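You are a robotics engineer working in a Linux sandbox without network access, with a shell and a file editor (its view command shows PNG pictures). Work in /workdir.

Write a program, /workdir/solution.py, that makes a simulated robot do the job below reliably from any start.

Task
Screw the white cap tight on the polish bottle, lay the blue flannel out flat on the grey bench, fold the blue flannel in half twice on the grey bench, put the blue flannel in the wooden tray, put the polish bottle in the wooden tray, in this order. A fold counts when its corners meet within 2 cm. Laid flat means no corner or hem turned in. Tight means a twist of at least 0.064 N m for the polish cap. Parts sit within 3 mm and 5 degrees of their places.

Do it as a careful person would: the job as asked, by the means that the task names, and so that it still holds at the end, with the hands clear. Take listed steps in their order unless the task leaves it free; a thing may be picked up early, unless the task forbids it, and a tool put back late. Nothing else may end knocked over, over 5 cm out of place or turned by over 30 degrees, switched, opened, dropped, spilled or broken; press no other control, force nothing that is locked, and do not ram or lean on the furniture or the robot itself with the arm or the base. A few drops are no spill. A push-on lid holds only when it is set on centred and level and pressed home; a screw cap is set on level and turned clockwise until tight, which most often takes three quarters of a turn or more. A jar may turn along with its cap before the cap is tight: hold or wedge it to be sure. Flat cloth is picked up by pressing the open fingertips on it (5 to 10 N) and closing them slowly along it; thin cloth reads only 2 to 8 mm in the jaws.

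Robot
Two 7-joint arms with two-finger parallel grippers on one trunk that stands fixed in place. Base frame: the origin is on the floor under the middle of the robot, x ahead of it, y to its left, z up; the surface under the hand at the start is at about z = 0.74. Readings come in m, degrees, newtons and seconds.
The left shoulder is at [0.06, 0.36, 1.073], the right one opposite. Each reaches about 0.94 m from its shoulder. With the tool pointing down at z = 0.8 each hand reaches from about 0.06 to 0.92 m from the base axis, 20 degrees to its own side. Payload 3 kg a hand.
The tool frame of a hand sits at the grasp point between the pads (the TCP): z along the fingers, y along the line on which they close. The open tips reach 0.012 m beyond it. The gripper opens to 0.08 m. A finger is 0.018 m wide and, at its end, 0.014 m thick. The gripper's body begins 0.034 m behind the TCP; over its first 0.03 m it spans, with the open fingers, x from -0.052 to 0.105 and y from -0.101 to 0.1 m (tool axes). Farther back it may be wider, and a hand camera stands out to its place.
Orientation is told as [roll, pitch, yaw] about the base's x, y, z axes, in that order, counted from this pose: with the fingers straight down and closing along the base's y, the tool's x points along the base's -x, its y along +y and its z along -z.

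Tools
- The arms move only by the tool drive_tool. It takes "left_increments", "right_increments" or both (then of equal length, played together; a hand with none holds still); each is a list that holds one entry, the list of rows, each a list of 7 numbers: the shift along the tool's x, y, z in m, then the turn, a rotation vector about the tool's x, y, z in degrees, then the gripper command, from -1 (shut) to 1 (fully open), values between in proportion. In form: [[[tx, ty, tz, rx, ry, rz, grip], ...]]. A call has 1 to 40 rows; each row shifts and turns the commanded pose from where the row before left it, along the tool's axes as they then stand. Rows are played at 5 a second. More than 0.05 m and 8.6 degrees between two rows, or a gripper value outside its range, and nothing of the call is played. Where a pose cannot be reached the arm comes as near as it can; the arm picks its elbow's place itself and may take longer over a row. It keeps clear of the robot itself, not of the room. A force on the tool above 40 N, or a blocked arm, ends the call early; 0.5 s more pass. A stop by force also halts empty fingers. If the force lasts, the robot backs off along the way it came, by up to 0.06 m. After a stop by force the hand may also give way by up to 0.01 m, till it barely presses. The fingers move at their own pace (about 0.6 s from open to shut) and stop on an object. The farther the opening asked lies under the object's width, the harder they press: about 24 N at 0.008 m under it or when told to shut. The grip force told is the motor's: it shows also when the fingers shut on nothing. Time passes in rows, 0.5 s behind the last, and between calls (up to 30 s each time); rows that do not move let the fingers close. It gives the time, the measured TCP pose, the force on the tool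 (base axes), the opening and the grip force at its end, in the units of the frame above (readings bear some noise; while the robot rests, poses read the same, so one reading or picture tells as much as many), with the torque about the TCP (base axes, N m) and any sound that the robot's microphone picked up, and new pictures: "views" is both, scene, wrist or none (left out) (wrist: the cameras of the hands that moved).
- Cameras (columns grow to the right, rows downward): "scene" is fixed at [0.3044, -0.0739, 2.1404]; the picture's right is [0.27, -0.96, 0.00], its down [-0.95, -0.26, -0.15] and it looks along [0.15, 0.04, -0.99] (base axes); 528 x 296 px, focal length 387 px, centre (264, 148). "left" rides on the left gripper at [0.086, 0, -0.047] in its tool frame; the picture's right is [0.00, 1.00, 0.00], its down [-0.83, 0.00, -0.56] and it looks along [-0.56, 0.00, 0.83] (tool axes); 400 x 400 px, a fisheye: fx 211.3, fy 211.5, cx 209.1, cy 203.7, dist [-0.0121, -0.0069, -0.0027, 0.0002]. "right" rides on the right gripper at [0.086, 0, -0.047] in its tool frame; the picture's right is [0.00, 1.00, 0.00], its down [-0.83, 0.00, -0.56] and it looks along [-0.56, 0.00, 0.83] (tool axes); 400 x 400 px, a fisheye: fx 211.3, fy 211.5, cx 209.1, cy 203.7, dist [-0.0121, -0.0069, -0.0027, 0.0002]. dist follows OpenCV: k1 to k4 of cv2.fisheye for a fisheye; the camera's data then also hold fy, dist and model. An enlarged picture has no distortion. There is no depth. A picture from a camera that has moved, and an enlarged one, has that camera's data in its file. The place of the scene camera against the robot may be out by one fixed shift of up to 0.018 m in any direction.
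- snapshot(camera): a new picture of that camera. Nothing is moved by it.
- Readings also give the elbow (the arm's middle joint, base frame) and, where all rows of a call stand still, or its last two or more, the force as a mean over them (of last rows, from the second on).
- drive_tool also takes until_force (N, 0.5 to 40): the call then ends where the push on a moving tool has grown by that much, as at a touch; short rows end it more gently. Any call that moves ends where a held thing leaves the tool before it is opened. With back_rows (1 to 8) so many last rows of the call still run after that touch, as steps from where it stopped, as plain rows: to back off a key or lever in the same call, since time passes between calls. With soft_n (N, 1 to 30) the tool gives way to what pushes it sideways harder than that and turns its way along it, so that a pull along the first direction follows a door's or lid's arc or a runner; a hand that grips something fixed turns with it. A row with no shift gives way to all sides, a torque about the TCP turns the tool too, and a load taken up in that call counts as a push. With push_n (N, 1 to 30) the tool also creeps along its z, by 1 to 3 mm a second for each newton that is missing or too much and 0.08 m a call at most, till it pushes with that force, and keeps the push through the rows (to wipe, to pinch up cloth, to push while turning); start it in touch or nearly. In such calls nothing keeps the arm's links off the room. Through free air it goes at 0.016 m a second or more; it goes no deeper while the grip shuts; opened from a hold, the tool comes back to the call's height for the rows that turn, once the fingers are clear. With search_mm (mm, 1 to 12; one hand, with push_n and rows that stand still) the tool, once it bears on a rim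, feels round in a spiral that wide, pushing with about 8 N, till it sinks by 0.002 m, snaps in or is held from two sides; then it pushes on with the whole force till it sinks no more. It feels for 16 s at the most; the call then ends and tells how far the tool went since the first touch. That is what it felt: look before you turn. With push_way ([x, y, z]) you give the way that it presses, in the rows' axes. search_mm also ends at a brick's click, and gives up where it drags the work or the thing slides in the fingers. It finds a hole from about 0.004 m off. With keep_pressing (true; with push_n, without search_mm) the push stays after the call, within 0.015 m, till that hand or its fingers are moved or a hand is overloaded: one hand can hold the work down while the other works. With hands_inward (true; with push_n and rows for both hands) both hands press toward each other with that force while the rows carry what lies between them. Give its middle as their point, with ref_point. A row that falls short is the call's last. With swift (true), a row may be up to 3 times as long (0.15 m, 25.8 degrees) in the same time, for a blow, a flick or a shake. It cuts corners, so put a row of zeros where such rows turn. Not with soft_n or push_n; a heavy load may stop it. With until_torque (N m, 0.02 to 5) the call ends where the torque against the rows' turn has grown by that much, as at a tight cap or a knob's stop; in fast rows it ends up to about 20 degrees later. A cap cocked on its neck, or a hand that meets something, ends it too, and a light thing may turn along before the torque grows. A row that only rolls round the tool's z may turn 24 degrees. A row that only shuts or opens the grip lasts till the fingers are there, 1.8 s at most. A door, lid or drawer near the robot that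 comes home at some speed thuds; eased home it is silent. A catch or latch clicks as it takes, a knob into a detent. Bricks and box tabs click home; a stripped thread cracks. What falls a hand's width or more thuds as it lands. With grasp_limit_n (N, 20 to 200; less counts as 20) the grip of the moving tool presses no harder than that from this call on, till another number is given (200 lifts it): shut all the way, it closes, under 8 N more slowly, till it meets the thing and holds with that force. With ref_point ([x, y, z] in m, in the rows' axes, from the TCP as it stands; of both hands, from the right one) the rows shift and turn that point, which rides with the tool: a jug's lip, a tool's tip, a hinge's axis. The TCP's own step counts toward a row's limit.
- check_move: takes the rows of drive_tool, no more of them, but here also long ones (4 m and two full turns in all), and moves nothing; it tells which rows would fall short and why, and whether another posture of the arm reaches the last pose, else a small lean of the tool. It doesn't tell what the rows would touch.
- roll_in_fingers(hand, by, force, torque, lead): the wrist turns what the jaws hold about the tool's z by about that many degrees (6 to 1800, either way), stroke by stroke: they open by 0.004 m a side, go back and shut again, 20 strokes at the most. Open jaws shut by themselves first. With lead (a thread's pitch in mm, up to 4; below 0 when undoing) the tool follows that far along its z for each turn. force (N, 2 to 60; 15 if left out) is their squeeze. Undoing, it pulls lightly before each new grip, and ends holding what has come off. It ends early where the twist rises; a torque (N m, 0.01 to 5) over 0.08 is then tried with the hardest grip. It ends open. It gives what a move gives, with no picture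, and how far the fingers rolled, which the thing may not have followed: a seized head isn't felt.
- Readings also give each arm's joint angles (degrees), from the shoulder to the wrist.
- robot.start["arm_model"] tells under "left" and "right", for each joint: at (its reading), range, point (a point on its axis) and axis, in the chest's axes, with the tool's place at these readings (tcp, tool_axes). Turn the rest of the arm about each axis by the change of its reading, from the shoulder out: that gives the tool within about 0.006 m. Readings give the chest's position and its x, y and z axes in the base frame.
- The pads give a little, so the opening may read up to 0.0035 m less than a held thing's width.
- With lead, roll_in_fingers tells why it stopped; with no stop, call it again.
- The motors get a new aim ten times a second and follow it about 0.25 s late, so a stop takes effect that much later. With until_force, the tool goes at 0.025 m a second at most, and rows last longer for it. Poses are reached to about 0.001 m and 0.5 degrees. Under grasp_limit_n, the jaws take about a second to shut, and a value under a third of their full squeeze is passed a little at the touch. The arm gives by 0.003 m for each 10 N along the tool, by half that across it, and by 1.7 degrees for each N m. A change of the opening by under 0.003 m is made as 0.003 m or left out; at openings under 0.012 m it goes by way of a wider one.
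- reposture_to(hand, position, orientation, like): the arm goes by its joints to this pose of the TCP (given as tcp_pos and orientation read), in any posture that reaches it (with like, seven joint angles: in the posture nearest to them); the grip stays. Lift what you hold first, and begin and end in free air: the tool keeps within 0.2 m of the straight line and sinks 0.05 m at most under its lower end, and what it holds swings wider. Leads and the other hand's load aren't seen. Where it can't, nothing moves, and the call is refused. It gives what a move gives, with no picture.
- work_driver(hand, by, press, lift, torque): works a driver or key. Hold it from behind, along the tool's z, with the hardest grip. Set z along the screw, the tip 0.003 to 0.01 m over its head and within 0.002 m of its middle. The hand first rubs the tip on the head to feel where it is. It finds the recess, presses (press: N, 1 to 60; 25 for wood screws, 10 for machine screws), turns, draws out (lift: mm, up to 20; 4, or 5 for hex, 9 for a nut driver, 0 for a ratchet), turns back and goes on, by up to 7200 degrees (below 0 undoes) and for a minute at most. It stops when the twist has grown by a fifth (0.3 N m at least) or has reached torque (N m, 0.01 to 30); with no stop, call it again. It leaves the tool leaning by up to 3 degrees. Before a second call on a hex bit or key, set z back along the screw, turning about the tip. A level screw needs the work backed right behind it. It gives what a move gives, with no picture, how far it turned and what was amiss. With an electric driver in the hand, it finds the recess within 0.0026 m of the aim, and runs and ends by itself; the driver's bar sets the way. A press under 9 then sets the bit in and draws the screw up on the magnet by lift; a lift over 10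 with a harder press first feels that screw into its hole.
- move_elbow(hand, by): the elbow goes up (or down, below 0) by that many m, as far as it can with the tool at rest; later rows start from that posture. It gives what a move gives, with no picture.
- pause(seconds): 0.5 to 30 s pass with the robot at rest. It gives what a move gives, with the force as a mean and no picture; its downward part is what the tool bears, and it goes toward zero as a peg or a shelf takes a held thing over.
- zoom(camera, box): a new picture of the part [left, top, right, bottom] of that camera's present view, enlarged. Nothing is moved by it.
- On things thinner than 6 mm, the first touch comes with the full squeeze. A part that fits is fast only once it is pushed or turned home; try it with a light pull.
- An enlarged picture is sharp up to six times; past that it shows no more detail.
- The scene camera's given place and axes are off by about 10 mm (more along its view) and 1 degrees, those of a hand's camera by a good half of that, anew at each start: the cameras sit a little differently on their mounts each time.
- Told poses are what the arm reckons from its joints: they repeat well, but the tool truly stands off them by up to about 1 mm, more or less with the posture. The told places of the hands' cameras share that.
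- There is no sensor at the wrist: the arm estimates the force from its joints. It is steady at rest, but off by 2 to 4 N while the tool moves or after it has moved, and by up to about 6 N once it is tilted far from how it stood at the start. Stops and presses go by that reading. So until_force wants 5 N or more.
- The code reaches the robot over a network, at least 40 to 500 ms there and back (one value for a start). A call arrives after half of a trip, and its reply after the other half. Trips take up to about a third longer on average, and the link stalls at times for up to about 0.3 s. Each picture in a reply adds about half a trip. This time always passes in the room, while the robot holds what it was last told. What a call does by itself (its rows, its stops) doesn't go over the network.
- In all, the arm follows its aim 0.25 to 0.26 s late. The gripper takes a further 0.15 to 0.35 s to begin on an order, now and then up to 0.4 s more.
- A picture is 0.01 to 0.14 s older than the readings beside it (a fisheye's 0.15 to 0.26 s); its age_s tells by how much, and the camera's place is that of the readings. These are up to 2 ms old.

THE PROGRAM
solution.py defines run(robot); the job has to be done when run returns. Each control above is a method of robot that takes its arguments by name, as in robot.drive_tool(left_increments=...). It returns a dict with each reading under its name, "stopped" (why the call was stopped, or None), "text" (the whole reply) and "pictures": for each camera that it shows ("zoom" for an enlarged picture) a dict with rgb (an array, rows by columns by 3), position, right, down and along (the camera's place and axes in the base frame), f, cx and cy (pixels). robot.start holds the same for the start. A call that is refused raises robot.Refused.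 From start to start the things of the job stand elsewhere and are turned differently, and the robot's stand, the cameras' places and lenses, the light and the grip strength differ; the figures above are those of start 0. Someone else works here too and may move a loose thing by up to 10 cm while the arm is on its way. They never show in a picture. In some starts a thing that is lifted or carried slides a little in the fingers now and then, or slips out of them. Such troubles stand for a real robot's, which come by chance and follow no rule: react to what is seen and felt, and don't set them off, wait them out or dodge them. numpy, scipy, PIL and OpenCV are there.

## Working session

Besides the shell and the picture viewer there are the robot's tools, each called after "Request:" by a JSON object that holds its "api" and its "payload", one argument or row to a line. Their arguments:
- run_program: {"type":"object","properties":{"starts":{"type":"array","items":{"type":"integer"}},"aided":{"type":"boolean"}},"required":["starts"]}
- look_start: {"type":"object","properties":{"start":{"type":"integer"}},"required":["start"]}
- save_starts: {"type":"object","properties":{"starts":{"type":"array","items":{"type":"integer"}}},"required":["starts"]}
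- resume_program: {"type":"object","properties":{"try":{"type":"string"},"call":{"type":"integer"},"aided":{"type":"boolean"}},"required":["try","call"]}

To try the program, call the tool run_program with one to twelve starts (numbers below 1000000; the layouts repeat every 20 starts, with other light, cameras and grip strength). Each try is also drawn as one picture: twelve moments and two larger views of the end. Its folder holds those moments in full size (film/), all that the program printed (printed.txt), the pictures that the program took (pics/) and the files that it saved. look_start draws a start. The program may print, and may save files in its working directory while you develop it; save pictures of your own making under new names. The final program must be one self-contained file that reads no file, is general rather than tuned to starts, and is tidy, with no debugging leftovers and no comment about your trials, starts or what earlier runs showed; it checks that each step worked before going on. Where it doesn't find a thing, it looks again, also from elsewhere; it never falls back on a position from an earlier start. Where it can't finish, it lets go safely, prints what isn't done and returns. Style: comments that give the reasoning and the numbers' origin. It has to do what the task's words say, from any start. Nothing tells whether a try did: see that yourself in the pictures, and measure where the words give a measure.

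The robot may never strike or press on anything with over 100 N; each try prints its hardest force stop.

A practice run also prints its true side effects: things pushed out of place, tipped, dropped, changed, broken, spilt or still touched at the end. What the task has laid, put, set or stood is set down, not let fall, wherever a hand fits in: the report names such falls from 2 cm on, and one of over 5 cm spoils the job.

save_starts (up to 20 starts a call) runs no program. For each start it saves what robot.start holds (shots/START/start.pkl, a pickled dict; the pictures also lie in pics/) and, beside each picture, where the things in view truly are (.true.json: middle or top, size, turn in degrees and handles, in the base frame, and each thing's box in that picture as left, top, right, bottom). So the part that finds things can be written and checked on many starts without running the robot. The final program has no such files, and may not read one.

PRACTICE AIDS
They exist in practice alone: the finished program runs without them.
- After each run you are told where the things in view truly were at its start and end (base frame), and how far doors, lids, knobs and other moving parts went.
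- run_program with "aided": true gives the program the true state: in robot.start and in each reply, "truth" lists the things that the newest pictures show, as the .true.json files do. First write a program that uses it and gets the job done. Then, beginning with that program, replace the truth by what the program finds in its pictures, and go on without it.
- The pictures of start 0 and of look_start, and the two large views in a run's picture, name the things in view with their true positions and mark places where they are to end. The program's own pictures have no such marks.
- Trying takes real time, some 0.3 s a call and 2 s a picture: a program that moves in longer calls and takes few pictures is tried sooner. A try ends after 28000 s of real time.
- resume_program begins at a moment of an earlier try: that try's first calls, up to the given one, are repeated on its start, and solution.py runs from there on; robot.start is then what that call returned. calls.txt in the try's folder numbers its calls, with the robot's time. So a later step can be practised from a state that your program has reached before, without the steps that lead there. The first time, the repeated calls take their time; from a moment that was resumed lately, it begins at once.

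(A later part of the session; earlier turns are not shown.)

```bash
cd /workdir; cat src/a_motion.py src/b_vision.py
```

```text
import cv2
import numpy as np
from scipy.ndimage import gaussian_filter1d
from scipy.optimize import least_squares
from scipy.spatial.transform import Rotation

LEFT, RIGHT = HANDS = ("left", "right")
SIDE = {LEFT: 1, RIGHT: -1}
SHOULDER = {h: np.array([0.06, 0.36 * SIDE[h], 1.073]) for h in HANDS}
BENCH = 0.74            # height of the bench top
TIPS = 0.012            # the fingertips reach this far beyond the TCP
CLEAR = 0.88            # TCP height at which the tips pass over all loose things


class Failed(Exception):
    """A step could not be done; the text says which."""


# ---------------------------------------------------------------- geometry

def unit(v):
    return np.asarray(v, float) / np.linalg.norm(v)


def bearing(v):
    return float(np.degrees(np.arctan2(v[1], v[0])))


def heading(angle):
    return np.array([np.cos(np.radians(angle)), np.sin(np.radians(angle))])


def wrap(angle):
    return (angle + 180) % 360 - 180


def pose(xy, z, yaw, lean=(0, 0)):
    """A hand's pose: TCP, yaw (not wrapped, so it tells the way the wrist is wound) and
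    lean (level direction in which the fingers point, times their angle from straight down)."""
    return np.array([xy[0], xy[1], z, yaw, lean[0], lean[1]], float)


def moved(q, by=(0, 0), up=0.0, z=None, yaw=None, lean=None):
    return pose(q[:2] + by, q[2] + up if z is None else z,
                q[3] if yaw is None else yaw, q[4:] if lean is None else lean)


def tool_axes(q):
    turn = (Rotation.from_rotvec([q[5], -q[4], 0], degrees=True)
            * Rotation.from_euler("z", q[3], degrees=True))
    return turn.as_matrix() @ np.diag([-1.0, 1.0, -1.0])


def outward(hand, xy):
    return unit(np.asarray(xy)[:2] - SHOULDER[hand][:2])


def yaw_fits(hand, xy, yaw, margin=12):
    """The last joint turns from -209 to 119 degrees, counted from the arm's direction."""
    return -209 + margin <= SIDE[hand] * (yaw - bearing(outward(hand, xy))) <= 119 - margin


def in_reach(hand, q, spare=0.008):
    """From the arm model: the wrist's middle lies 0.21 m behind the TCP and 0.088 m
    beside the tool's axis, and gets 0.719 m from the shoulder at the most."""
    axis = tool_axes(q)[:, 2]
    arm = q[:3] - 0.21 * axis - SHOULDER[hand]
    along = arm @ axis
    return np.hypot(along, np.linalg.norm(arm - along * axis) - 0.088) <= 0.719 - spare


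def reaching(hand, q, most=45, way=None):
    """The pose, leaned just so far that the arm reaches it; None if `most` degrees won't do."""
    way = outward(hand, q) if way is None else way
    for angle in range(most + 1):
        leaned = moved(q, lean=q[4:] + angle * way)
        if in_reach(hand, leaned):
            return leaned
    return None


# ---------------------------------------------------------------- motion

class Arms:
    """Drives the hands through way points: a pose, (pose, opening) or (None, opening)."""

    def __init__(self, robot):
        self.robot = robot
        self.pose, self.width = {}, {}
        self.note(robot.start)
        self.opening = {h: 0.0 if robot.start[h + "_grasp_force"] > 3 else min(0.08, self.width[h])
                        for h in HANDS}

    def note(self, reply):
        self.reply = reply
        for hand in HANDS:
            if hand + "_tcp_pos" not in reply:
                continue
            tcp = np.array(reply[hand + "_tcp_pos"])
            turn = Rotation.from_euler("xyz", reply[hand + "_orientation"], degrees=True)
            fingers = turn.apply([0, 0, -1.0])
            level = max(np.hypot(*fingers[:2]), 1e-9)
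            lean = fingers[:2] / level * np.degrees(np.arctan2(level, -fingers[2]))
            upright = Rotation.from_rotvec([lean[1], -lean[0], 0], degrees=True).inv() * turn
            wound = bearing(outward(hand, tcp)) + SIDE[hand] * reply[hand + "_joint angles"][6]
            yaw = wound + wrap(upright.as_rotvec(degrees=True)[2] - wound)
            self.pose[hand] = pose(tcp, tcp[2], yaw, lean)
            self.width[hand] = reply[hand + "_width"]
        return reply

    def rows(self, paths, step, turn):
        here = {h: self.pose[h] for h in paths}
        opening = dict(self.opening)
        rows = {h: [] for h in paths}
        for k in range(max(map(len, paths.values()))):
            way = {}
            for hand, path in paths.items():
                point = path[min(k, len(path) - 1)]
                goal, width = point if isinstance(point, tuple) else (point, None)
                way[hand] = np.zeros(6) if goal is None else goal - here[hand]
                opening[hand] = opening[hand] if width is None else width
            count = int(np.ceil(max(1, *(max(np.linalg.norm(w[:3]) / step, np.linalg.norm(w[3:]) / turn)
                                         for w in way.values()))))
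            for hand in paths:
                for _ in range(count):
                    axes = tool_axes(here[hand])
                    here[hand] = here[hand] + way[hand] / count
                    spin = Rotation.from_matrix(axes.T @ tool_axes(here[hand])).as_rotvec(degrees=True)
                    shift = axes.T @ way[hand][:3] / count
                    rows[hand].append([float(v) for v in (*shift, *spin, opening[hand] / 0.04 - 1)])
        return rows

    def can(self, paths):
        """Whether the arms reach the whole way without meeting each other or the trunk."""
        rows = self.rows(paths, 0.1, 20)
        reply = self.robot.check_move(**{h + "_increments": [r[:40]] for h, r in rows.items()})
        return "short" not in reply["text"]

    def go(self, paths, step=0.045, turn=7.5, look=False, **options):
        """True if the way was gone to its end."""
        rows = self.rows(paths, step, turn)
        if look:
            # a still row lets the arm settle, as the picture is older than the readings
            rows = {h: r + [[0.0] * 6 + r[-1][6:]] for h, r in rows.items()}
        count = len(next(iter(rows.values())))
        for first in range(0, count, 40):
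            part = {h + "_increments": [r[first:first + 40]] for h, r in rows.items()}
            if look and first + 40 >= count:
                part["views"] = "wrist"
            reply = self.note(self.robot.drive_tool(**part, **options))
            for hand in paths:
                self.opening[hand] = (rows[hand][first:first + 40][-1][6] + 1) * 0.04
            if reply["stopped"] or "out of reach" in reply["text"]:
                return False
        return True

    def must(self, paths, **options):
        if not self.go(paths, **options):
            raise Blocked(self.reply["stopped"] or "a pose was out of reach")


class Blocked(Failed):
    """A move ended early."""


# ---------------------------------------------------------------- cameras

def project(picture, points):
    ray = np.asarray(points, float) - picture["position"]
    x, y, z = ray @ picture["right"], ray @ picture["down"], ray @ picture["along"]
    if picture.get("model") == "fisheye":
        radius = np.hypot(x, y) + 1e-12
        angle = np.arctan2(radius, z)
        scale = angle * np.polyval([*picture["dist"][::-1], 1], angle ** 2) / radius
    else:
        scale = 1 / np.maximum(z, 1e-6)
    return np.stack([picture["cx"] + picture["f"] * x * scale,
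                     picture["cy"] + picture.get("fy", picture["f"]) * y * scale], -1)


def remounted(picture, axes, error):
    """The picture with its camera shifted (in tool axes) and rolled by the mount's error."""
    roll = Rotation.from_rotvec(picture["along"] * error[3]).as_matrix()
    return dict(picture, position=picture["position"] + axes @ error[:3],
                right=roll @ picture["right"], down=roll @ picture["down"])


def mount_error(pictures, q):
    """Where a hand's camera truly sits, from the open pads in pictures taken at different places.

    The pads are the only thing that is dark in all of them. The point used is where a pad's
    end meets its innermost bulge; (0.0065, +-0.0368, 0.011) is that point in the tool frame."""
    axes = tool_axes(q)
    marks = q[:3] + np.array([[0.0065, -0.0368, 0.011], [0.0065, 0.0368, 0.011]]) @ axes.T
    grey = np.max([p["rgb"].mean(2) / np.median(p["rgb"][100:300, 100:300]) for p in pictures], 0)
    grey = cv2.GaussianBlur(grey, (0, 0), 0.7)
    seen = []
    for side in (-1, 1):
        corner = project(pictures[-1], q[:3] + axes @ [0, side * 0.043, 0.003]).astype(int) - 45
        patch = cv2.resize(grey[corner[1]:corner[1] + 90, corner[0]:corner[0] + 90], None,
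                           fx=4, fy=4, interpolation=cv2.INTER_CUBIC)
        dark = patch < 0.52 * np.percentile(patch, 4) + 0.48 * np.median(patch)
        dark = cv2.morphologyEx(dark.astype("u1"), cv2.MORPH_OPEN, disc(25))
        _, labels, stats, middles = cv2.connectedComponentsWithStats(dark)
        weight = stats[1:, cv2.CC_STAT_AREA] / (1 + ((middles[1:] - 180) ** 2).sum(1) / 100 ** 2)
        if len(weight) == 0:
            return None
        rows, columns = np.nonzero(labels == 1 + np.argmax(weight))
        if not 8000 < len(rows) < 30000:        # a pad covers about 28 x 42 px, here 4 times enlarged
            return None
        end = np.percentile(rows, 2)
        bulge = np.percentile(columns[rows < end + 104], 50 - 48 * side)
        seen.append(corner + (np.array([bulge, end]) + 0.5) / 4 - 0.5)

    def misfit(error):
        off = project(remounted(pictures[-1], axes, error), marks) - seen
        return np.append(off.ravel() / 0.7, error / spread)

    spread = np.array([0.005, 0.005, 0.005, 0.009])     # of the mounts, in m and radians
    fit = least_squares(misfit, np.zeros(4), x_scale=spread)
    return fit.x if fit.cost < 11 else None


def disc(size):
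    return cv2.getStructuringElement(cv2.MORPH_ELLIPSE, (size, size))


class Plan:
    """A picture redrawn as seen from straight above, true to scale at one height."""

    def __init__(self, pictures, middle, half, z=BENCH + 0.002, grain=0.001):
        self.grain, self.z = grain, z
        self.origin = np.asarray(middle, float)[:2] - half
        size = np.round(2 * np.broadcast_to(half, 2) / grain).astype(int)
        self.xy = self.place(np.stack(np.meshgrid(np.arange(size[0]), np.arange(size[1])), -1))
        points = np.dstack([self.xy, np.full(self.xy.shape[:2], z)])
        self.rgb = np.zeros((size[1], size[0], 3), "f4")
        self.seen = np.zeros((size[1], size[0]), bool)
        for picture in pictures:
            pixel = project(picture, points).astype("f4")
            height, width = picture["rgb"].shape[:2]
            inside = (pixel > 1).all(-1) & (pixel < [width - 2, height - 2]).all(-1)
            inside &= open_view(picture, points)
            rgb = cv2.remap(picture["rgb"], pixel[..., 0], pixel[..., 1], cv2.INTER_CUBIC)
            self.rgb[inside] = rgb[inside]
            self.seen |= inside

    def place(self, pixel):
        return self.origin + (np.asarray(pixel) + 0.5) * self.grain

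    def tint(self, white):
        """Logarithms of red and of blue over green, less those of the grey bench."""
        return tints(cv2.GaussianBlur(self.rgb, (0, 0), 0.8)) - white

    def outlines(self, mask):
        """The outlines of a mask's blobs in the base frame, the largest first."""
        found = cv2.findContours(mask.astype("u1"), cv2.RETR_EXTERNAL, cv2.CHAIN_APPROX_NONE)[0]
        return [self.place(c[:, 0]) for c in sorted(found, key=cv2.contourArea, reverse=True)]


def open_view(picture, points):
    """Which points lie within the lens's circle and short of the fingers, 14 degrees below its axis."""
    ray = points - picture["position"]
    along = ray @ picture["along"]
    return (along > 0.59 * np.linalg.norm(ray, axis=-1)) & (ray @ picture["down"] < 0.25 * along)


def tints(rgb):
    level = np.log(np.asarray(rgb, "f4") + 8)
    return level[..., [0, 2]] - level[..., [1]]


def area(outline):
    return cv2.contourArea(np.asarray(outline, "f4"))


# ---------------------------------------------------------------- the flannel in pictures

def blue_mask(plan, white):
    """The flannel is 0.75 bluer than red, so its edge lies at half that; the sheen on its
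    ridges brings it down to 0.2. Teal things are no bluer than they are green."""
    tint = plan.tint(white)
    blueness = (tint[..., 1] - tint[..., 0]) * (plan.seen & (tint[..., 1] > 0.04))
    sheen = cv2.erode((blueness > 0.18).astype("u1"), disc(5))
    return cv2.morphologyEx((blueness > 0.38) | sheen, cv2.MORPH_CLOSE, disc(3))


def flannel_outline(plan, white):
    """The outline of the largest blue patch, a point each millimetre, counter-clockwise."""
    found = plan.outlines(blue_mask(plan, white))
    if not found or area(found[0]) < 0.02 ** 2:
        return None
    line = gaussian_filter1d(found[0], 1.0, axis=0, mode="wrap")
    if cv2.contourArea(line.astype("f4"), True) < 0:
        line = line[::-1]
    line = np.vstack([line, line[:1]])
    length = np.append(0, np.cumsum(np.linalg.norm(np.diff(line, axis=0), axis=1)))
    steps = np.arange(0, length[-1], 0.001)
    return np.stack([np.interp(steps, length, line[:, k]) for k in (0, 1)], 1)


class Corner:
    """A corner of an outline: tip, way (unit bisector, inward), angle, index on the outline,
    and flaw: about 1 or less for a cut corner lying flat, more for the rounded bend of a fold."""

    def __init__(self, outline, index):
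        hems, bend = [], 0
        for side in (-1, 1):
            hem = outline[(index + side * np.arange(4, 25)) % len(outline)]
            middle = hem.mean(0)
            along, across = np.linalg.svd(hem - middle)[2]
            hems.append((middle, along * np.sign(along @ (middle - outline[index]))))
            bend = max(bend, np.abs((hem - middle) @ across).max())
        (a, along_a), (b, along_b) = hems
        self.tip = a + along_a * np.linalg.lstsq(np.c_[along_a, -along_b], b - a, rcond=None)[0][0]
        self.way = unit(along_a + along_b)
        self.angle = np.degrees(np.arccos(np.clip(along_a @ along_b, -1, 1)))
        self.index = index
        blunt = np.linalg.norm(outline - self.tip, axis=1).min()
        self.flaw = abs(self.angle - 90) / 25 + bend / 0.001 + max(0, blunt - 0.002) / 0.002


def corners_of(outline):
    back, ahead = np.roll(outline, 12, 0) - outline, np.roll(outline, -12, 0) - outline
    cross = ahead[:, 0] * back[:, 1] - ahead[:, 1] * back[:, 0]
    angle = np.degrees(np.arctan2(cross, (back * ahead).sum(1))) % 360
    sharpest = np.min([np.roll(angle, k) for k in range(-10, 11)], 0)
    return [Corner(outline, i) for i in np.nonzero((angle < 135) & (angle == sharpest))[0]]
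```

```bash
cd /workdir; cat src/c_cloth.py
```

```text
# ---------------------------------------------------------------- looking

PARK = {LEFT: (0.38, 0.33), RIGHT: (0.40, -0.55)}
SURVEY = 1.115          # TCP height from which a hand's camera takes in the whole flannel
HOVER = 0.86            # TCP height for a last look at a corner; the heap is up to 0.08 high


class Eyes:
    def __init__(self, arms):
        self.arms = arms
        self.error = {h: np.zeros(4) for h in HANDS}
        self.white = {}

    def corrected(self, hand, picture):
        return remounted(picture, tool_axes(self.arms.pose[hand]), self.error[hand])

    def picture(self, hand):
        """The picture that came with the last move, or a new one."""
        reply = self.arms.reply
        if hand not in reply.get("pictures", {}):
            reply = self.arms.robot.snapshot(camera=hand)
        return self.corrected(hand, reply["pictures"][hand])

    def enlarged(self, hand, picture, middle, radius, z=BENCH):
        ring = [[*(np.asarray(middle)[:2] + radius * heading(a)), z] for a in range(0, 360, 30)]
        pixels = project(picture, ring)
        size = int(np.clip(np.ptp(pixels, axis=0).max(), 66, 300))
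        left, top = np.clip((pixels.min(0) + pixels.max(0) - size) / 2, 0, 400 - size).astype(int).tolist()
        reply = self.arms.robot.zoom(camera=hand, box=[left, top, left + size, top + size])
        return self.corrected(hand, reply["pictures"]["zoom"])

    def calibrate(self):
        """Finds each camera's true place and the bench's colour in it. Returns the last pictures."""
        taken, found = {h: [] for h in HANDS}, {}
        # low enough for the pads to stand against the bench, and turned so that the background changes
        for x, y, z, yaw in [(0.44, 0.27, 0.97, 0), (0.40, 0.20, 0.95, -10), (0.42, 0.22, 0.95, 25),
                             (0.60, 0.30, 0.96, 35), (0.56, 0.20, 0.97, 5), (0.50, 0.20, 1.10, 0),
                             (0.62, 0.22, 0.95, 20), (0.38, 0.30, 0.95, 45), (0.50, 0.20, 1.10, 0)]:
            self.arms.must({h: [(pose((x, SIDE[h] * y - 0.05), z, -SIDE[h] * yaw), 0.08)] for h in HANDS},
                           look=True)
            for hand in HANDS:
                taken[hand].append(self.arms.reply["pictures"][hand])
            if z > 1:
                found = {h: mount_error(taken[h], self.arms.pose[h]) for h in HANDS}
                if all(error is not None for error in found.values()):
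                    break
        self.error.update({h: error for h, error in found.items() if error is not None})
        pictures = {h: self.picture(h) for h in HANDS}
        for hand in HANDS:
            plan = Plan([pictures[hand]], (0.65, -0.15), (0.2, 0.35), grain=0.003)
            tint = plan.tint(0)[plan.seen]
            white = np.median(tint, 0)
            for width in (0.25, 0.15, 0.08):
                white = np.median(tint[np.abs(tint - white).max(1) < width], 0)
            self.white[hand] = white
        return pictures

    def survey(self, hand, middle, radius):
        """Takes the hand's camera over a place. Returns its picture."""
        arms = self.arms
        yaw = arms.pose[hand][3]
        while not yaw_fits(hand, middle, yaw, 30):
            yaw -= np.sign(yaw - bearing(outward(hand, middle))) * 10
        # the camera sees 20 degrees behind itself, 0.14 m from this height, and rides 0.086 m behind the TCP
        goal = pose(middle + heading(yaw) * (0.086 - max(0.06, radius - 0.13)), SURVEY, yaw)
        while not in_reach(hand, goal):
            goal = moved(goal, -0.01 * outward(hand, goal))
        arms.must({hand: [moved(arms.pose[hand], z=max(CLEAR, arms.pose[hand][2])), goal]}, look=True)
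        return self.picture(hand)


# ---------------------------------------------------------------- the flannel

SHORT, LONG = 0.316, 0.387      # the flannel's sides
INSET = 0.031                   # from a corner's tip to the middle of a pinch: both fingertips lie on the cloth
SPAN = 0.034                    # opening for that pinch
HELD = 0.0015                   # two plies read 0.002 or more, empty jaws 0.001 or less


class Hold:
    """A pinched corner: `twist` is the hand's yaw less the bearing of the corner's bisector."""

    def __init__(self, twist, span):
        self.twist, self.span = twist, span


class Flannel:
    def __init__(self, arms, eyes, site):
        self.arms, self.eyes, self.site = arms, eyes, site
        self.middle, self.radius = site.flannel, 0.2

    def park(self, hand):
        here = self.arms.pose[hand]
        yaw = here[3] if yaw_fits(hand, PARK[hand], here[3], 25) else 0
        if np.linalg.norm(here[:2] - PARK[hand]) > 0.02:
            self.arms.must({hand: [moved(here, z=max(here[2], CLEAR + 0.05)), pose(PARK[hand], 1.0, yaw)]})

    def look(self):
        """The flannel's outline, seen by the right hand from above."""
        self.park(LEFT)
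        for _ in range(4):
            picture = self.eyes.survey(RIGHT, self.middle, self.radius)
            white = self.eyes.white[RIGHT]
            rough = flannel_outline(Plan([picture], self.middle, 0.4, grain=0.002), white)
            if rough is None:
                raise Failed("the flannel is not to be seen")
            middle, radius = cv2.minEnclosingCircle(rough.astype("f4"))
            whole = open_view(picture, np.c_[middle + (rough - middle) * 1.06, np.full(len(rough), BENCH)]).all()
            self.middle, self.radius = np.array(middle), radius + 0.02
            if whole:
                break
        sharp = self.eyes.enlarged(RIGHT, picture, self.middle, self.radius)
        self.plan = Plan([picture, sharp], self.middle, self.radius + 0.02)
        outline = flannel_outline(self.plan, white)
        keep('look', self.plan.rgb.astype('u1'), self.plan.origin, outline)  # DEV
        return outline

    def corner_near(self, hand, tip, within=0.06):
        """The corner near `tip` in the hand's present picture."""
        plan = Plan([self.eyes.picture(hand)], tip, within + 0.04)
        outline = flannel_outline(plan, self.eyes.white[hand])
        near = [] if outline is None else [c for c in corners_of(outline) if np.linalg.norm(c.tip - tip) < within]
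        keep('near', plan.rgb.astype('u1'), plan.origin, outline)  # DEV
        return min(near, key=lambda c: c.flaw + np.linalg.norm(c.tip - tip) / 0.015, default=None)

    def press(self, hand, q, lowest=BENCH + TIPS - 0.004):
        """Sets the fingertips down on what lies under pose q."""
        arms = self.arms
        start = max(q[2], lowest + 0.014)
        arms.must({hand: [moved(q, z=start + 0.02), moved(q, z=start)]})
        arms.go({hand: [moved(q, z=lowest)]}, step=0.002, until_force=5)

    def stroke(self, hand, by, opening, push):
        """Opens or shuts the jaws slowly while the tips press on the cloth and the hand moves `by`."""
        here, before = self.arms.pose[hand], self.arms.opening[hand]
        count = max(4, int(abs(opening - before) / 0.004))
        path = [(moved(here, by * k / count), before + (opening - before) * k / count) for k in range(count + 1)]
        return self.arms.go({hand: [None] + path}, push_n=push)

    def pinch(self, hand, tip, way, twist, inset=INSET, span=SPAN):
        """Pinches up the cloth at a corner. The hand moves inward by half the opening as it
        shuts, so that the rest of the cloth stays where it is. True if the jaws hold it."""
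        arms = self.arms
        q = pose(tip + inset * way, 0.76, twist + bearing(way))
        q[3] = arms.pose[hand][3] + wrap(q[3] - arms.pose[hand][3])
        arms.must({hand: [(moved(q, z=0.82), span)]})
        self.press(hand, q)
        self.stroke(hand, way * span / 2, 0.0, 7)
        arms.must({hand: [moved(arms.pose[hand], up=0.025)]})
        return arms.width[hand] > HELD

    def way_over(self, hand, corner, twist):
        yaw = min((bearing(corner.way) + twist + k for k in (-360, 0, 360)),
                  key=lambda y: abs(SIDE[hand] * (y - bearing(outward(hand, corner.tip))) + 45))
        above = pose(corner.tip + INSET * corner.way, HOVER, yaw)
        here = self.arms.pose[hand]
        return [(moved(here, z=max(here[2], HOVER)), SPAN), moved(above, z=max(HOVER, min(here[2], 0.95))), above]

    def take(self, hand, corner, twists):
        """Tries to pinch a corner with each hand yaw in turn, looking closely before each try."""
        for twist in twists:
            path = self.way_over(hand, corner, twist)
            if not self.arms.can({hand: path}):
                continue
            self.arms.must({hand: path}, look=True)
            corner = self.corner_near(hand, corner.tip)
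            if corner is None:
                return None
            print('take', hand, twist, _r(corner.tip), _r(corner.way), corner.flaw); cloth()  # DEV
            if self.pinch(hand, corner.tip, corner.way, twist):
                return Hold(twist, SPAN)
        return None

    def unpinch(self, hand, way, span):
        """Sets a pinch down and undoes it: the opening fingertips spread the cloth out again."""
        arms = self.arms
        here = arms.pose[hand]
        arms.go({hand: [moved(here, z=BENCH + TIPS - 0.004)]}, step=0.002, until_force=5)
        self.stroke(hand, -way * (span / 2 + 0.004), span, 5)
        arms.must({hand: [moved(arms.pose[hand], up=0.04)]})

    def choose_pair(self, outline):
        """Two corners with one hem between them, for the left and the right hand."""
        corners = [c for c in corners_of(outline) if c.flaw < 3.5]
        best = None
        for a in corners:
            for b in corners:
                hem = (a.index - b.index) % len(outline) * 0.001
                askew = abs(wrap(bearing(b.tip - a.tip) + 90))
                if not (0.16 < hem < 0.45 and askew < 105 and np.linalg.norm(a.tip - b.tip) > 0.15):
                    continue
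                cost = a.flaw + b.flaw + askew / 90 + max(0, 0.27 - hem, hem - LONG) / 0.04
                if best is None or cost < best[0]:
                    best = cost, a, b
        return best and best[1:]

    def bring_near(self, corner):
        """The right hand drags a corner to where the left one reaches it."""
        site = self.site
        hold = self.take(RIGHT, corner, (90, 0))
        if hold:
            here = self.arms.pose[RIGHT]
            goal = np.array([site.front + 0.09, site.left - 0.04])
            goal = here[:2] + unit(goal - here[:2]) * min(np.linalg.norm(goal - here[:2]),
                                                          np.linalg.norm(here[:2] - SHOULDER[LEFT][:2]) - 0.72)
            self.arms.must({RIGHT: [pose(goal, 0.775, here[3]), pose(goal, 0.764, here[3])]}, step=0.03)
            self.unpinch(RIGHT, heading(here[3] - hold.twist), hold.span)

    def hang_and_lay(self, a, b):
        arms, site = self.arms, self.site
        holds = {RIGHT: self.take(RIGHT, b, (0, -90))}
        if not holds[RIGHT]:
            return
        here = arms.pose[RIGHT]
        twists = (-90, 0) if holds[RIGHT].twist == 0 else (0, -90)
        aside = unit(unit(b.tip - a.tip) + [0, -1.5])
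        for shift in (0, 0.04, 0.04, 0.04):
            here = moved(here, shift * aside)
            arms.must({RIGHT: [moved(here, z=0.80, lean=-30 * aside)]}, step=0.025)
            path = self.way_over(LEFT, a, twists[0])
            if arms.can({LEFT: path + [moved(path[-1], 0.03 * a.way, z=0.76)]}):
                break
        holds[LEFT] = self.take(LEFT, a, twists)
        if not holds[LEFT]:
            self.park(LEFT)
            arms.must({RIGHT: [moved(here, z=0.764)]})
            self.unpinch(RIGHT, heading(here[3] - holds[RIGHT].twist), SPAN)
            return
        # Up and round until the hands stand side by side, leaning apart so that the arms keep clear.
        start = {h: arms.pose[h] for h in HANDS}
        middle, gap = (start[LEFT] + start[RIGHT])[:2] / 2, (start[LEFT] - start[RIGHT])[:2]
        yaw = {h: -135 * SIDE[h] + holds[h].twist for h in HANDS}
        hang = np.array([max(site.front - 0.02, 0.25), site.left - SHORT / 2])
        paths = {h: [] for h in HANDS}
        for share, z, lean in [(0, 0.82, 15), (0.15, 0.95, 22), (0.55, 1.08, 22), (1, 1.13, 10)]:
            across = heading(bearing(gap) + min(1, 1.6 * share) * wrap(90 - bearing(gap)))
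            apart = np.linalg.norm(gap) + share * max(0, 0.23 - np.linalg.norm(gap))
            for h in HANDS:
                paths[h].append(pose(middle + share * (hang - middle) + SIDE[h] * across * apart / 2, z,
                                     start[h][3] + share * (yaw[h] - start[h][3]),
                                     -SIDE[h] * unit(across + [0, 1.5]) * (lean if share or h == LEFT else 28)))
        arms.must(paths, step=0.035)
        arms.go({RIGHT: [moved(arms.pose[RIGHT], (0, arms.pose[LEFT][1] - 0.37 - arms.pose[RIGHT][1]))]},
                step=0.004, until_force=7)
        apart = arms.pose[LEFT][1] - arms.pose[RIGHT][1] - 0.004
        depth = LONG if apart < 0.295 else SHORT
        print('apart', apart, arms.width)  # DEV
        y = {LEFT: site.left - 0.035, RIGHT: site.left - 0.035 - apart}
        end = site.front + 0.02 + depth - 0.035
        while reaching(LEFT, pose((end + 0.015, y[LEFT]), 0.755, 0), 17) is None:
            end -= 0.005
        x = hang[0]
        way = [(x, BENCH + depth - 0.03), (x, BENCH + depth - 0.14), (x + 0.08, BENCH + depth - 0.21),
               (end - 0.04, 0.78), (end, 0.768)]
        # close to the trunk the fingers point back, or the elbows would have to fold too far
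        paths = {h: [pose((x, y[h]), z, yaw[h], (-np.clip((0.35 - x) * 220, 0, 22), 0)) for x, z in way]
                 for h in HANDS}
        lean = reaching(LEFT, pose((end + 0.015, y[LEFT]), 0.755, 0), 17)[4:]
        paths[LEFT][-2:] = [moved(q, lean=lean) for q in paths[LEFT][-2:]]
        arms.must(paths, step=0.03)
        for hand in HANDS:
            self.unpinch(hand, heading(-135 * SIDE[hand]), holds[hand].span)
        self.middle, self.radius = np.array([end - depth / 2 + 0.03, (y[LEFT] + y[RIGHT]) / 2]), 0.27

    def flat(self, outline):
        """The four corners if the flannel lies flat: near left, near right, far right, far left."""
        box = cv2.boxPoints(cv2.minAreaRect(outline.astype("f4"))).astype(float)
        box = box[np.argsort([(bearing(p - box.mean(0)) - 90) % 360 for p in box])]
        corners = [min(corners_of(outline), key=lambda c: np.linalg.norm(c.tip - p)) for p in box]
        print('flat?', round(area(outline) / (SHORT * LONG), 3), [(round(float(np.linalg.norm(c.tip - p)), 3), round(float(c.flaw), 1)) for c, p in zip(corners, box)])  # DEV
        if area(outline) > 0.96 * SHORT * LONG and all(np.linalg.norm(c.tip - p) < 0.015 for c, p in zip(corners, box)):
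            return corners

    def spread(self, tries=8):
        for _ in range(tries):
            outline = self.look()
            cloth('look')  # DEV
            corners = self.flat(outline)
            if corners:
                return corners
            pair = self.choose_pair(outline)
            if pair is None:
                raise Failed("no corners")
            a, b = pair
            if not in_reach(LEFT, pose(a.tip + (INSET + SPAN / 2) * a.way, 0.752, 0)):
                self.bring_near(a)
            else:
                self.hang_and_lay(a, b)
        raise Failed("the flannel is not laid flat")
```

```bash
cd /workdir; cat dev/hook.py dev/site0.py dev/exp.py dev/mk.sh dev/fs.py dev/keeps.py
```

```text
import time as _time, pickle as _pickle, os as _os, sys as _sys
_L=[]; _D=[]; TRUTH={}
def print(*a):
    _L.append(" ".join(str(x) for x in a)); open("log.txt","w").write("\n".join(_L)+"\n")
def _r(v,n=3): return np.round(np.asarray(v,float),n).tolist()
def _see(r):
    for t in r.get('truth') or []: TRUTH[t['name']]=t
def cloth(tag=''):
    f=TRUTH.get('blue flannel')
    if not f: return None
    C=np.array(f['own_corners'])
    print('S',tag,C.tolist(),f['lies_open'],f['top_z'],'sides',[round(float(np.linalg.norm(C[i]-C[(i+1)%4])),3) for i in range(4)]); return C
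def keep(tag,*things):
    _D.append((tag,things,dict(TRUTH))); _pickle.dump(_D,open('keep.pkl','wb'))
class Spy:
    def __init__(s,robot): s.r=robot; s.start=robot.start; s.Refused=robot.Refused; s.n=0; s.t=robot.start.get('time_s',0); _see(robot.start)
    def __getattr__(s,name):
        def call(**kw):
            t0=_time.time(); r=getattr(s.r,name)(**kw); s.n+=1; _see(r)
            f=_sys._getframe(1)
            while f.f_code.co_name in('go','must','can'): f=f.f_back
            tag='%d %s:%s'%(s.n,f.f_code.co_name,f.f_lineno)
            ex=' | '.join(l for l in r['text'].split('\n') if not l.startswith(('left_','right_','chest','time_s','left joints','right joints','stopped','stops so far')))
            if name=='check_move': print(tag,'check',ex[:200])
            elif 'time_s' in r and 'left_tcp_pos' in r:
                hs=[h for h in HANDS if h+'_increments' in kw or kw.get('hand')==h] or HANDS
                print(tag,'t%.0f+%.1f(%.0f)'%(r['time_s'],r['time_s']-s.t,_time.time()-t0),*['%s%s%s w%.1f F%s'%(h[0],_r(r[h+'_tcp_pos']),np.round(r[h+'_orientation']).astype(int).tolist(),1000*r[h+'_width'],np.round(r[h+'_contact_force']).astype(int).tolist()) for h in hs],(r['stopped'] or '')[:110],ex[:220]); s.t=r['time_s']
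            return r
        return call
class Site0:
    def __init__(s):
        b=TRUTH['grey bench']['top']; t=TRUTH['care tray']; s.front=b[0]-.435; s.right=b[1]-.71
        a=np.radians(t['yaw']+90); s.left=t['top'][1]-0.1175*np.cos(a)-0.16*abs(np.sin(a))-0.02
        s.flannel=np.array(TRUTH['blue flannel']['centre'][:2])
def begin(robot):
    robot=Spy(robot); arms=Arms(robot); eyes=Eyes(arms); eyes.calibrate(); print('cal',{h:_r(1000*e,1) for h,e in eyes.error.items()},eyes.white)
    site=Site0(); return arms,eyes,site,Flannel(arms,eyes,site)
START=int(_os.getcwd().split('start')[-1])
def T(): return np.array(TRUTH['blue flannel']['own_corners'])
def pinch2(F,P,w,span,together,push=7):
    arms=F.arms; q={h:pose(P[h],0.763,bearing(w)-180*(h==LEFT)) for h in HANDS}
    q[LEFT]=reaching(LEFT,moved(q[LEFT],z=0.752),17,-w); q[LEFT][2]=0.763
    arms.must({h:[(moved(arms.pose[h],z=max(arms.pose[h][2],0.80)),span),moved(q[h],z=0.80),q[h]] for h in HANDS})
    for h in HANDS: arms.go({h:[moved(q[h],z=0.748)]},step=0.002,until_force=5)
    n=max(4,int(span/0.004)); path=[None]+[(None,span*(1-k/n)) for k in range(n+1)]
    if together: arms.go({h:path for h in HANDS},push_n=push)
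    else:
        for h in (RIGHT,LEFT): arms.go({h:path},push_n=push)
    arms.must({h:[moved(arms.pose[h],up=0.012)] for h in HANDS},look=True)
    C=T(); u=np.array([w[1],-w[0]]); out=[]
    for h in HANDS:
        d=C[:,:2]-arms.pose[h][:2]; out.append((h[0],arms.width[h],np.round(1000*d@u).astype(int).tolist()))
    return out
def unpinch2(F,span):
    arms=F.arms
    for h in HANDS: arms.go({h:[moved(arms.pose[h],z=0.748)]},step=0.002,until_force=5)
    n=max(4,int(span/0.004)); arms.go({h:[None]+[(None,span*k/n) for k in range(n+1)] for h in HANDS},push_n=5)
    arms.must({h:[moved(arms.pose[h],z=0.83)] for h in HANDS},look=True)

def carry_lay(F,end,beta,D,ll=0,rl=0):
    arms=F.arms; P={h:arms.pose[h].copy() for h in HANDS}
    mid=(P[LEFT]+P[RIGHT])[:2]/2; gap=(P[LEFT]-P[RIGHT])[:2]; L=np.linalg.norm(gap); b0=bearing(gap); u=heading(beta-90)
    def both(m,z,b,a,c):
        q={LEFT:pose(m+heading(b)*L/2,z,P[LEFT][3]+b-b0,-heading(90)*a),RIGHT:pose(m-heading(b)*L/2,z,P[RIGHT][3]+b-b0,heading(90)*c)}
        q[LEFT]=reaching(LEFT,q[LEFT]); return q
    def go(ps,**k): arms.must({h:[p[h] for p in ps] for h in HANDS},**k)
    top=BENCH+TIPS+D+0.01
    go([both(mid,top,b0,min(ll,15),rl)],step=0.025,look=True); cloth('hang')
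    s=end-u*(D+0.04)
    go([both(mid+(s-mid)*k/4,top,b0+(beta-b0)*k/4,min(ll,15)+(ll-min(ll,15))*k/4,rl) for k in range(1,5)],step=0.025,turn=6)
    go([both(s+u*a,z,beta,max(l*ll,min(ll,10)),r*rl) for a,z,l,r in [(0.35*D,top-0.3*D,.85,1),(0.8*D,top-0.72*D,.55,1),(D+0.02,0.78,.3,.7),(D+0.04,0.765,.25,.6)]],step=0.018)
    arms.must({h:[(None,0.03)]*3+[moved(arms.pose[h],z=0.86)] for h in HANDS})
def along(F,h,edge,inw,span,push,inset,fast=False,lean=0):
    arms=F.arms; q=pose(edge+inw*inset,0.767,bearing(inw*-SIDE[h])-180*(h==LEFT),inw*lean)
    arms.must({h:[(moved(arms.pose[h],z=max(arms.pose[h][2],0.84)),span),moved(q,z=0.84),moved(q,z=0.785),q]})
    arms.go({h:[moved(q,z=0.748)]},step=0.002,until_force=5); n=1 if fast else int(span/0.004)
    arms.go({h:[None]*3+[(None,span*(1-k/n)) for k in range(n+1)]},push_n=push)
    arms.must({h:[moved(arms.pose[h],up=0.012,lean=inw*12)]},look=True); cloth('along')
def scoop(F,h,edge,inw,yaw,o,lean,by,push=7):
    arms=F.arms; sn=np.sin(np.radians(lean)); z=BENCH+TIPS+(o/2+0.014)*sn
    q=pose(edge+inw*(o/2-0.005-0.012*sn),z+0.012,yaw,inw*lean)
    arms.must({h:[(moved(arms.pose[h],z=max(arms.pose[h][2],0.84)),o),moved(q,z=0.84),moved(q,z=z+0.03),q]},look=True)
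    arms.go({h:[moved(q,z=z-0.008)]},step=0.002,until_force=5); n=int(o/0.004); p=arms.pose[h]
    arms.go({h:[None]*2+[(moved(p,inw*by*k/n,up=-o/2*sn*k/n),o*(1-k/n)) for k in range(n+1)]},push_n=push,look=True)
    arms.must({h:[moved(arms.pose[h],up=0.012)]},look=True); cloth('scoop')
def rect(out):
    box=cv2.minAreaRect(out.astype('f4')); print('# box',_r(box[1])); c=np.array(box[0]); B=cv2.boxPoints(box); e=[B[1]-B[0],B[2]-B[1]]; e.sort(key=lambda v:abs(unit(v)[0])); w=unit(e[0]); w=w*np.sign(w[1]); return c,w,np.array([w[1],-w[0]])
def hit(out,c,d):
    r=out-c; k=np.abs(r@[d[1],-d[0]])<0.02; k&=r@d>0; return c+d*np.median(r[k]@d)
def run(robot):
    arms,eyes,site,F=begin(robot); v=(START//20)%12
    try:
        F.spread(2)
        C=T()[:,:2]; o=np.argsort([(bearing(p-C.mean(0))-90)%360 for p in C]); C=C[o]
        w=unit(C[0]+C[3]-C[1]-C[2]); u=np.array([w[1],-w[0]])
        pinch2(F,{LEFT:(C[0]+C[3])/2-0.016*w,RIGHT:(C[1]+C[2])/2+0.016*w},w,0.046,False)
        end=np.array([max(site.front+0.175,0.56),site.left-0.03])
        carry_lay(F,end,172,LONG/2,45,15)
        F.middle=end-0.09*heading(82); F.radius=0.21; out=F.look(); C=cloth('fold1')[:,:2]
        c,w,u=rect(out); c=c+u*((C.mean(0)-c)@u); R=hit(out,c,-w); L=hit(out,c,w)
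        if v<7:
            a=[(.06,10,.012),(.08,10,.012),(.08,20,.012),(.06,20,.025),(.08,5,.025),(.06,10,.004),(.08,10,.012,True)][v]
            along(F,RIGHT,R,w,*a); along(F,LEFT,L,-w,*a)
        elif v<11:
            scoop(F,RIGHT,R,w,bearing(u),*[(.05,5,0),(.05,10,0),(.04,10,.01),(.05,18,0)][v-7])
            arms.must({RIGHT:[moved(arms.pose[RIGHT],lean=w*18)]}); along(F,LEFT,L,-w,.046,10,.008)
        else:
            q=pose(R+w*0.016,0.767,bearing(w)); arms.must({RIGHT:[(moved(q,z=0.86),0.046),moved(q,z=0.785),q]}); arms.go({RIGHT:[moved(q,z=0.748)]},step=0.002,until_force=5)
            arms.go({RIGHT:[moved(arms.pose[RIGHT],w*0.012)]},step=0.003,push_n=4,look=True); cloth('pushed')
            along(F,RIGHT,R,w,.046,10,.008,False,8); along(F,LEFT,L,-w,.046,10,.008)
        end=np.array([c[0]+0.04,c[1]])
        carry_lay(F,end,90,SHORT/2,12,15)
        F.middle=end-[0.08,0]; F.radius=0.16; out=F.look(); C=cloth('fold2')
        if np.linalg.norm(C[:,None]-C[None],axis=-1).max()>0.06: return
        c,w,u=rect(out); o,lean,by=[(.06,5,0),(.06,10,0),(.05,8,.01)][v%3]
        for h in (RIGHT,LEFT):
            scoop(F,h,hit(out,c+SIDE[h]*w*0.07,u),-u,bearing(w)-180*(h==LEFT),o,lean,by)
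        carry_lay(F,end,90,SHORT/2,12,12); out=F.look(); C=cloth('fold3')
    except Failed as e: print('FAILED',e)
cd /workdir; cat src/a_motion.py src/b_vision.py src/c_cloth.py dev/hook.py dev/site0.py dev/exp.py > solution.py; python3 -c "import ast;ast.parse(open('solution.py').read())"
import sys,glob,re,numpy as np,ast
for f in sorted(glob.glob('/workdir/runs/'+sys.argv[1]+'/log.txt')):
    print('==',f.split('/')[-2]); L=open(f).read().split('\n')
    for i,l in enumerate(L):
        m=re.match(r'S (\w+) (\[\[.*\]\]) (\S+) (\S+)',l)
        if m and re.match(sys.argv[2],m[1]):
            C=np.array(ast.literal_eval(m[2])); d=lambda a,b:int(round(1000*np.linalg.norm(C[a]-C[b])))
            print(' %-9s open %s top %s z%s d03 %d d12 %d d01 %d d23 %d d02 %d d13 %d'%(m[1],m[3],m[4],np.round(1000*(C[:,2]-.74)).astype(int).tolist(),d(0,3),d(1,2),d(0,1),d(2,3),d(0,2),d(1,3)),re.findall(r'w(\d+\.\d)',L[i-1]))
        elif l.startswith(('FAILED','flat?','#')) or 'out of reach,' in l: print(' ',l[:60] if 'reach,' in l else l[:200], l[l.find('(row'):][:90] if 'reach,' in l else '')
import sys; sys.path.insert(0,'/workdir/dev')
import pickle,glob,cv2,numpy as np; from mont import mont
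cols=int(sys.argv[1]); size=int(sys.argv[2]); tags=sys.argv[3].split(','); ims=[];L=[]
for pat in sys.argv[4:]:
  sl=slice(None)
  if '@' in pat: pat,s=pat.split('@'); sl=eval('np.s_['+s+']')
  for f in sorted(glob.glob('/workdir/runs/'+pat+'/keep.pkl')):
    for k,(tag,th,T) in [e for e in enumerate(pickle.load(open(f,'rb'))) if e[1][0] in tags][sl]:
        rgb,org,out=th[:3]; g=th[3] if len(th)>3 else 0.001; im=rgb[:,:,::-1].copy(); H,W=im.shape[:2]
        im=np.ascontiguousarray(im.transpose(1,0,2)[::-1,::-1]); sc=size/max(H,W); im=cv2.resize(im,None,fx=sc,fy=sc,interpolation=cv2.INTER_AREA if sc<1 else cv2.INTER_CUBIC)
        px=lambda p:(int((H-(p[1]-org[1])/g)*sc),int((W-(p[0]-org[0])/g)*sc))
        if out is not None:
            for p in out[::8]: cv2.circle(im,px(p),0,(0,255,255),1)
        if 'blue flannel' in T:
            for i,p in enumerate(T['blue flannel']['own_corners']): cv2.circle(im,px(p),3,(0,0,255),1); cv2.putText(im,str(i),tuple(np.add(px(p),(-14+7*i,14))),0,0.33,(0,0,255))
        ims.append(im);L.append(f.split('/')[-2].replace('start','')+' %d %s'%(k,tag)+(' %.2f'%T['blue flannel']['lies_open'] if 'blue flannel' in T else ''))
mont(ims,'/workdir/dev/m.png',cols,1,L)
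```

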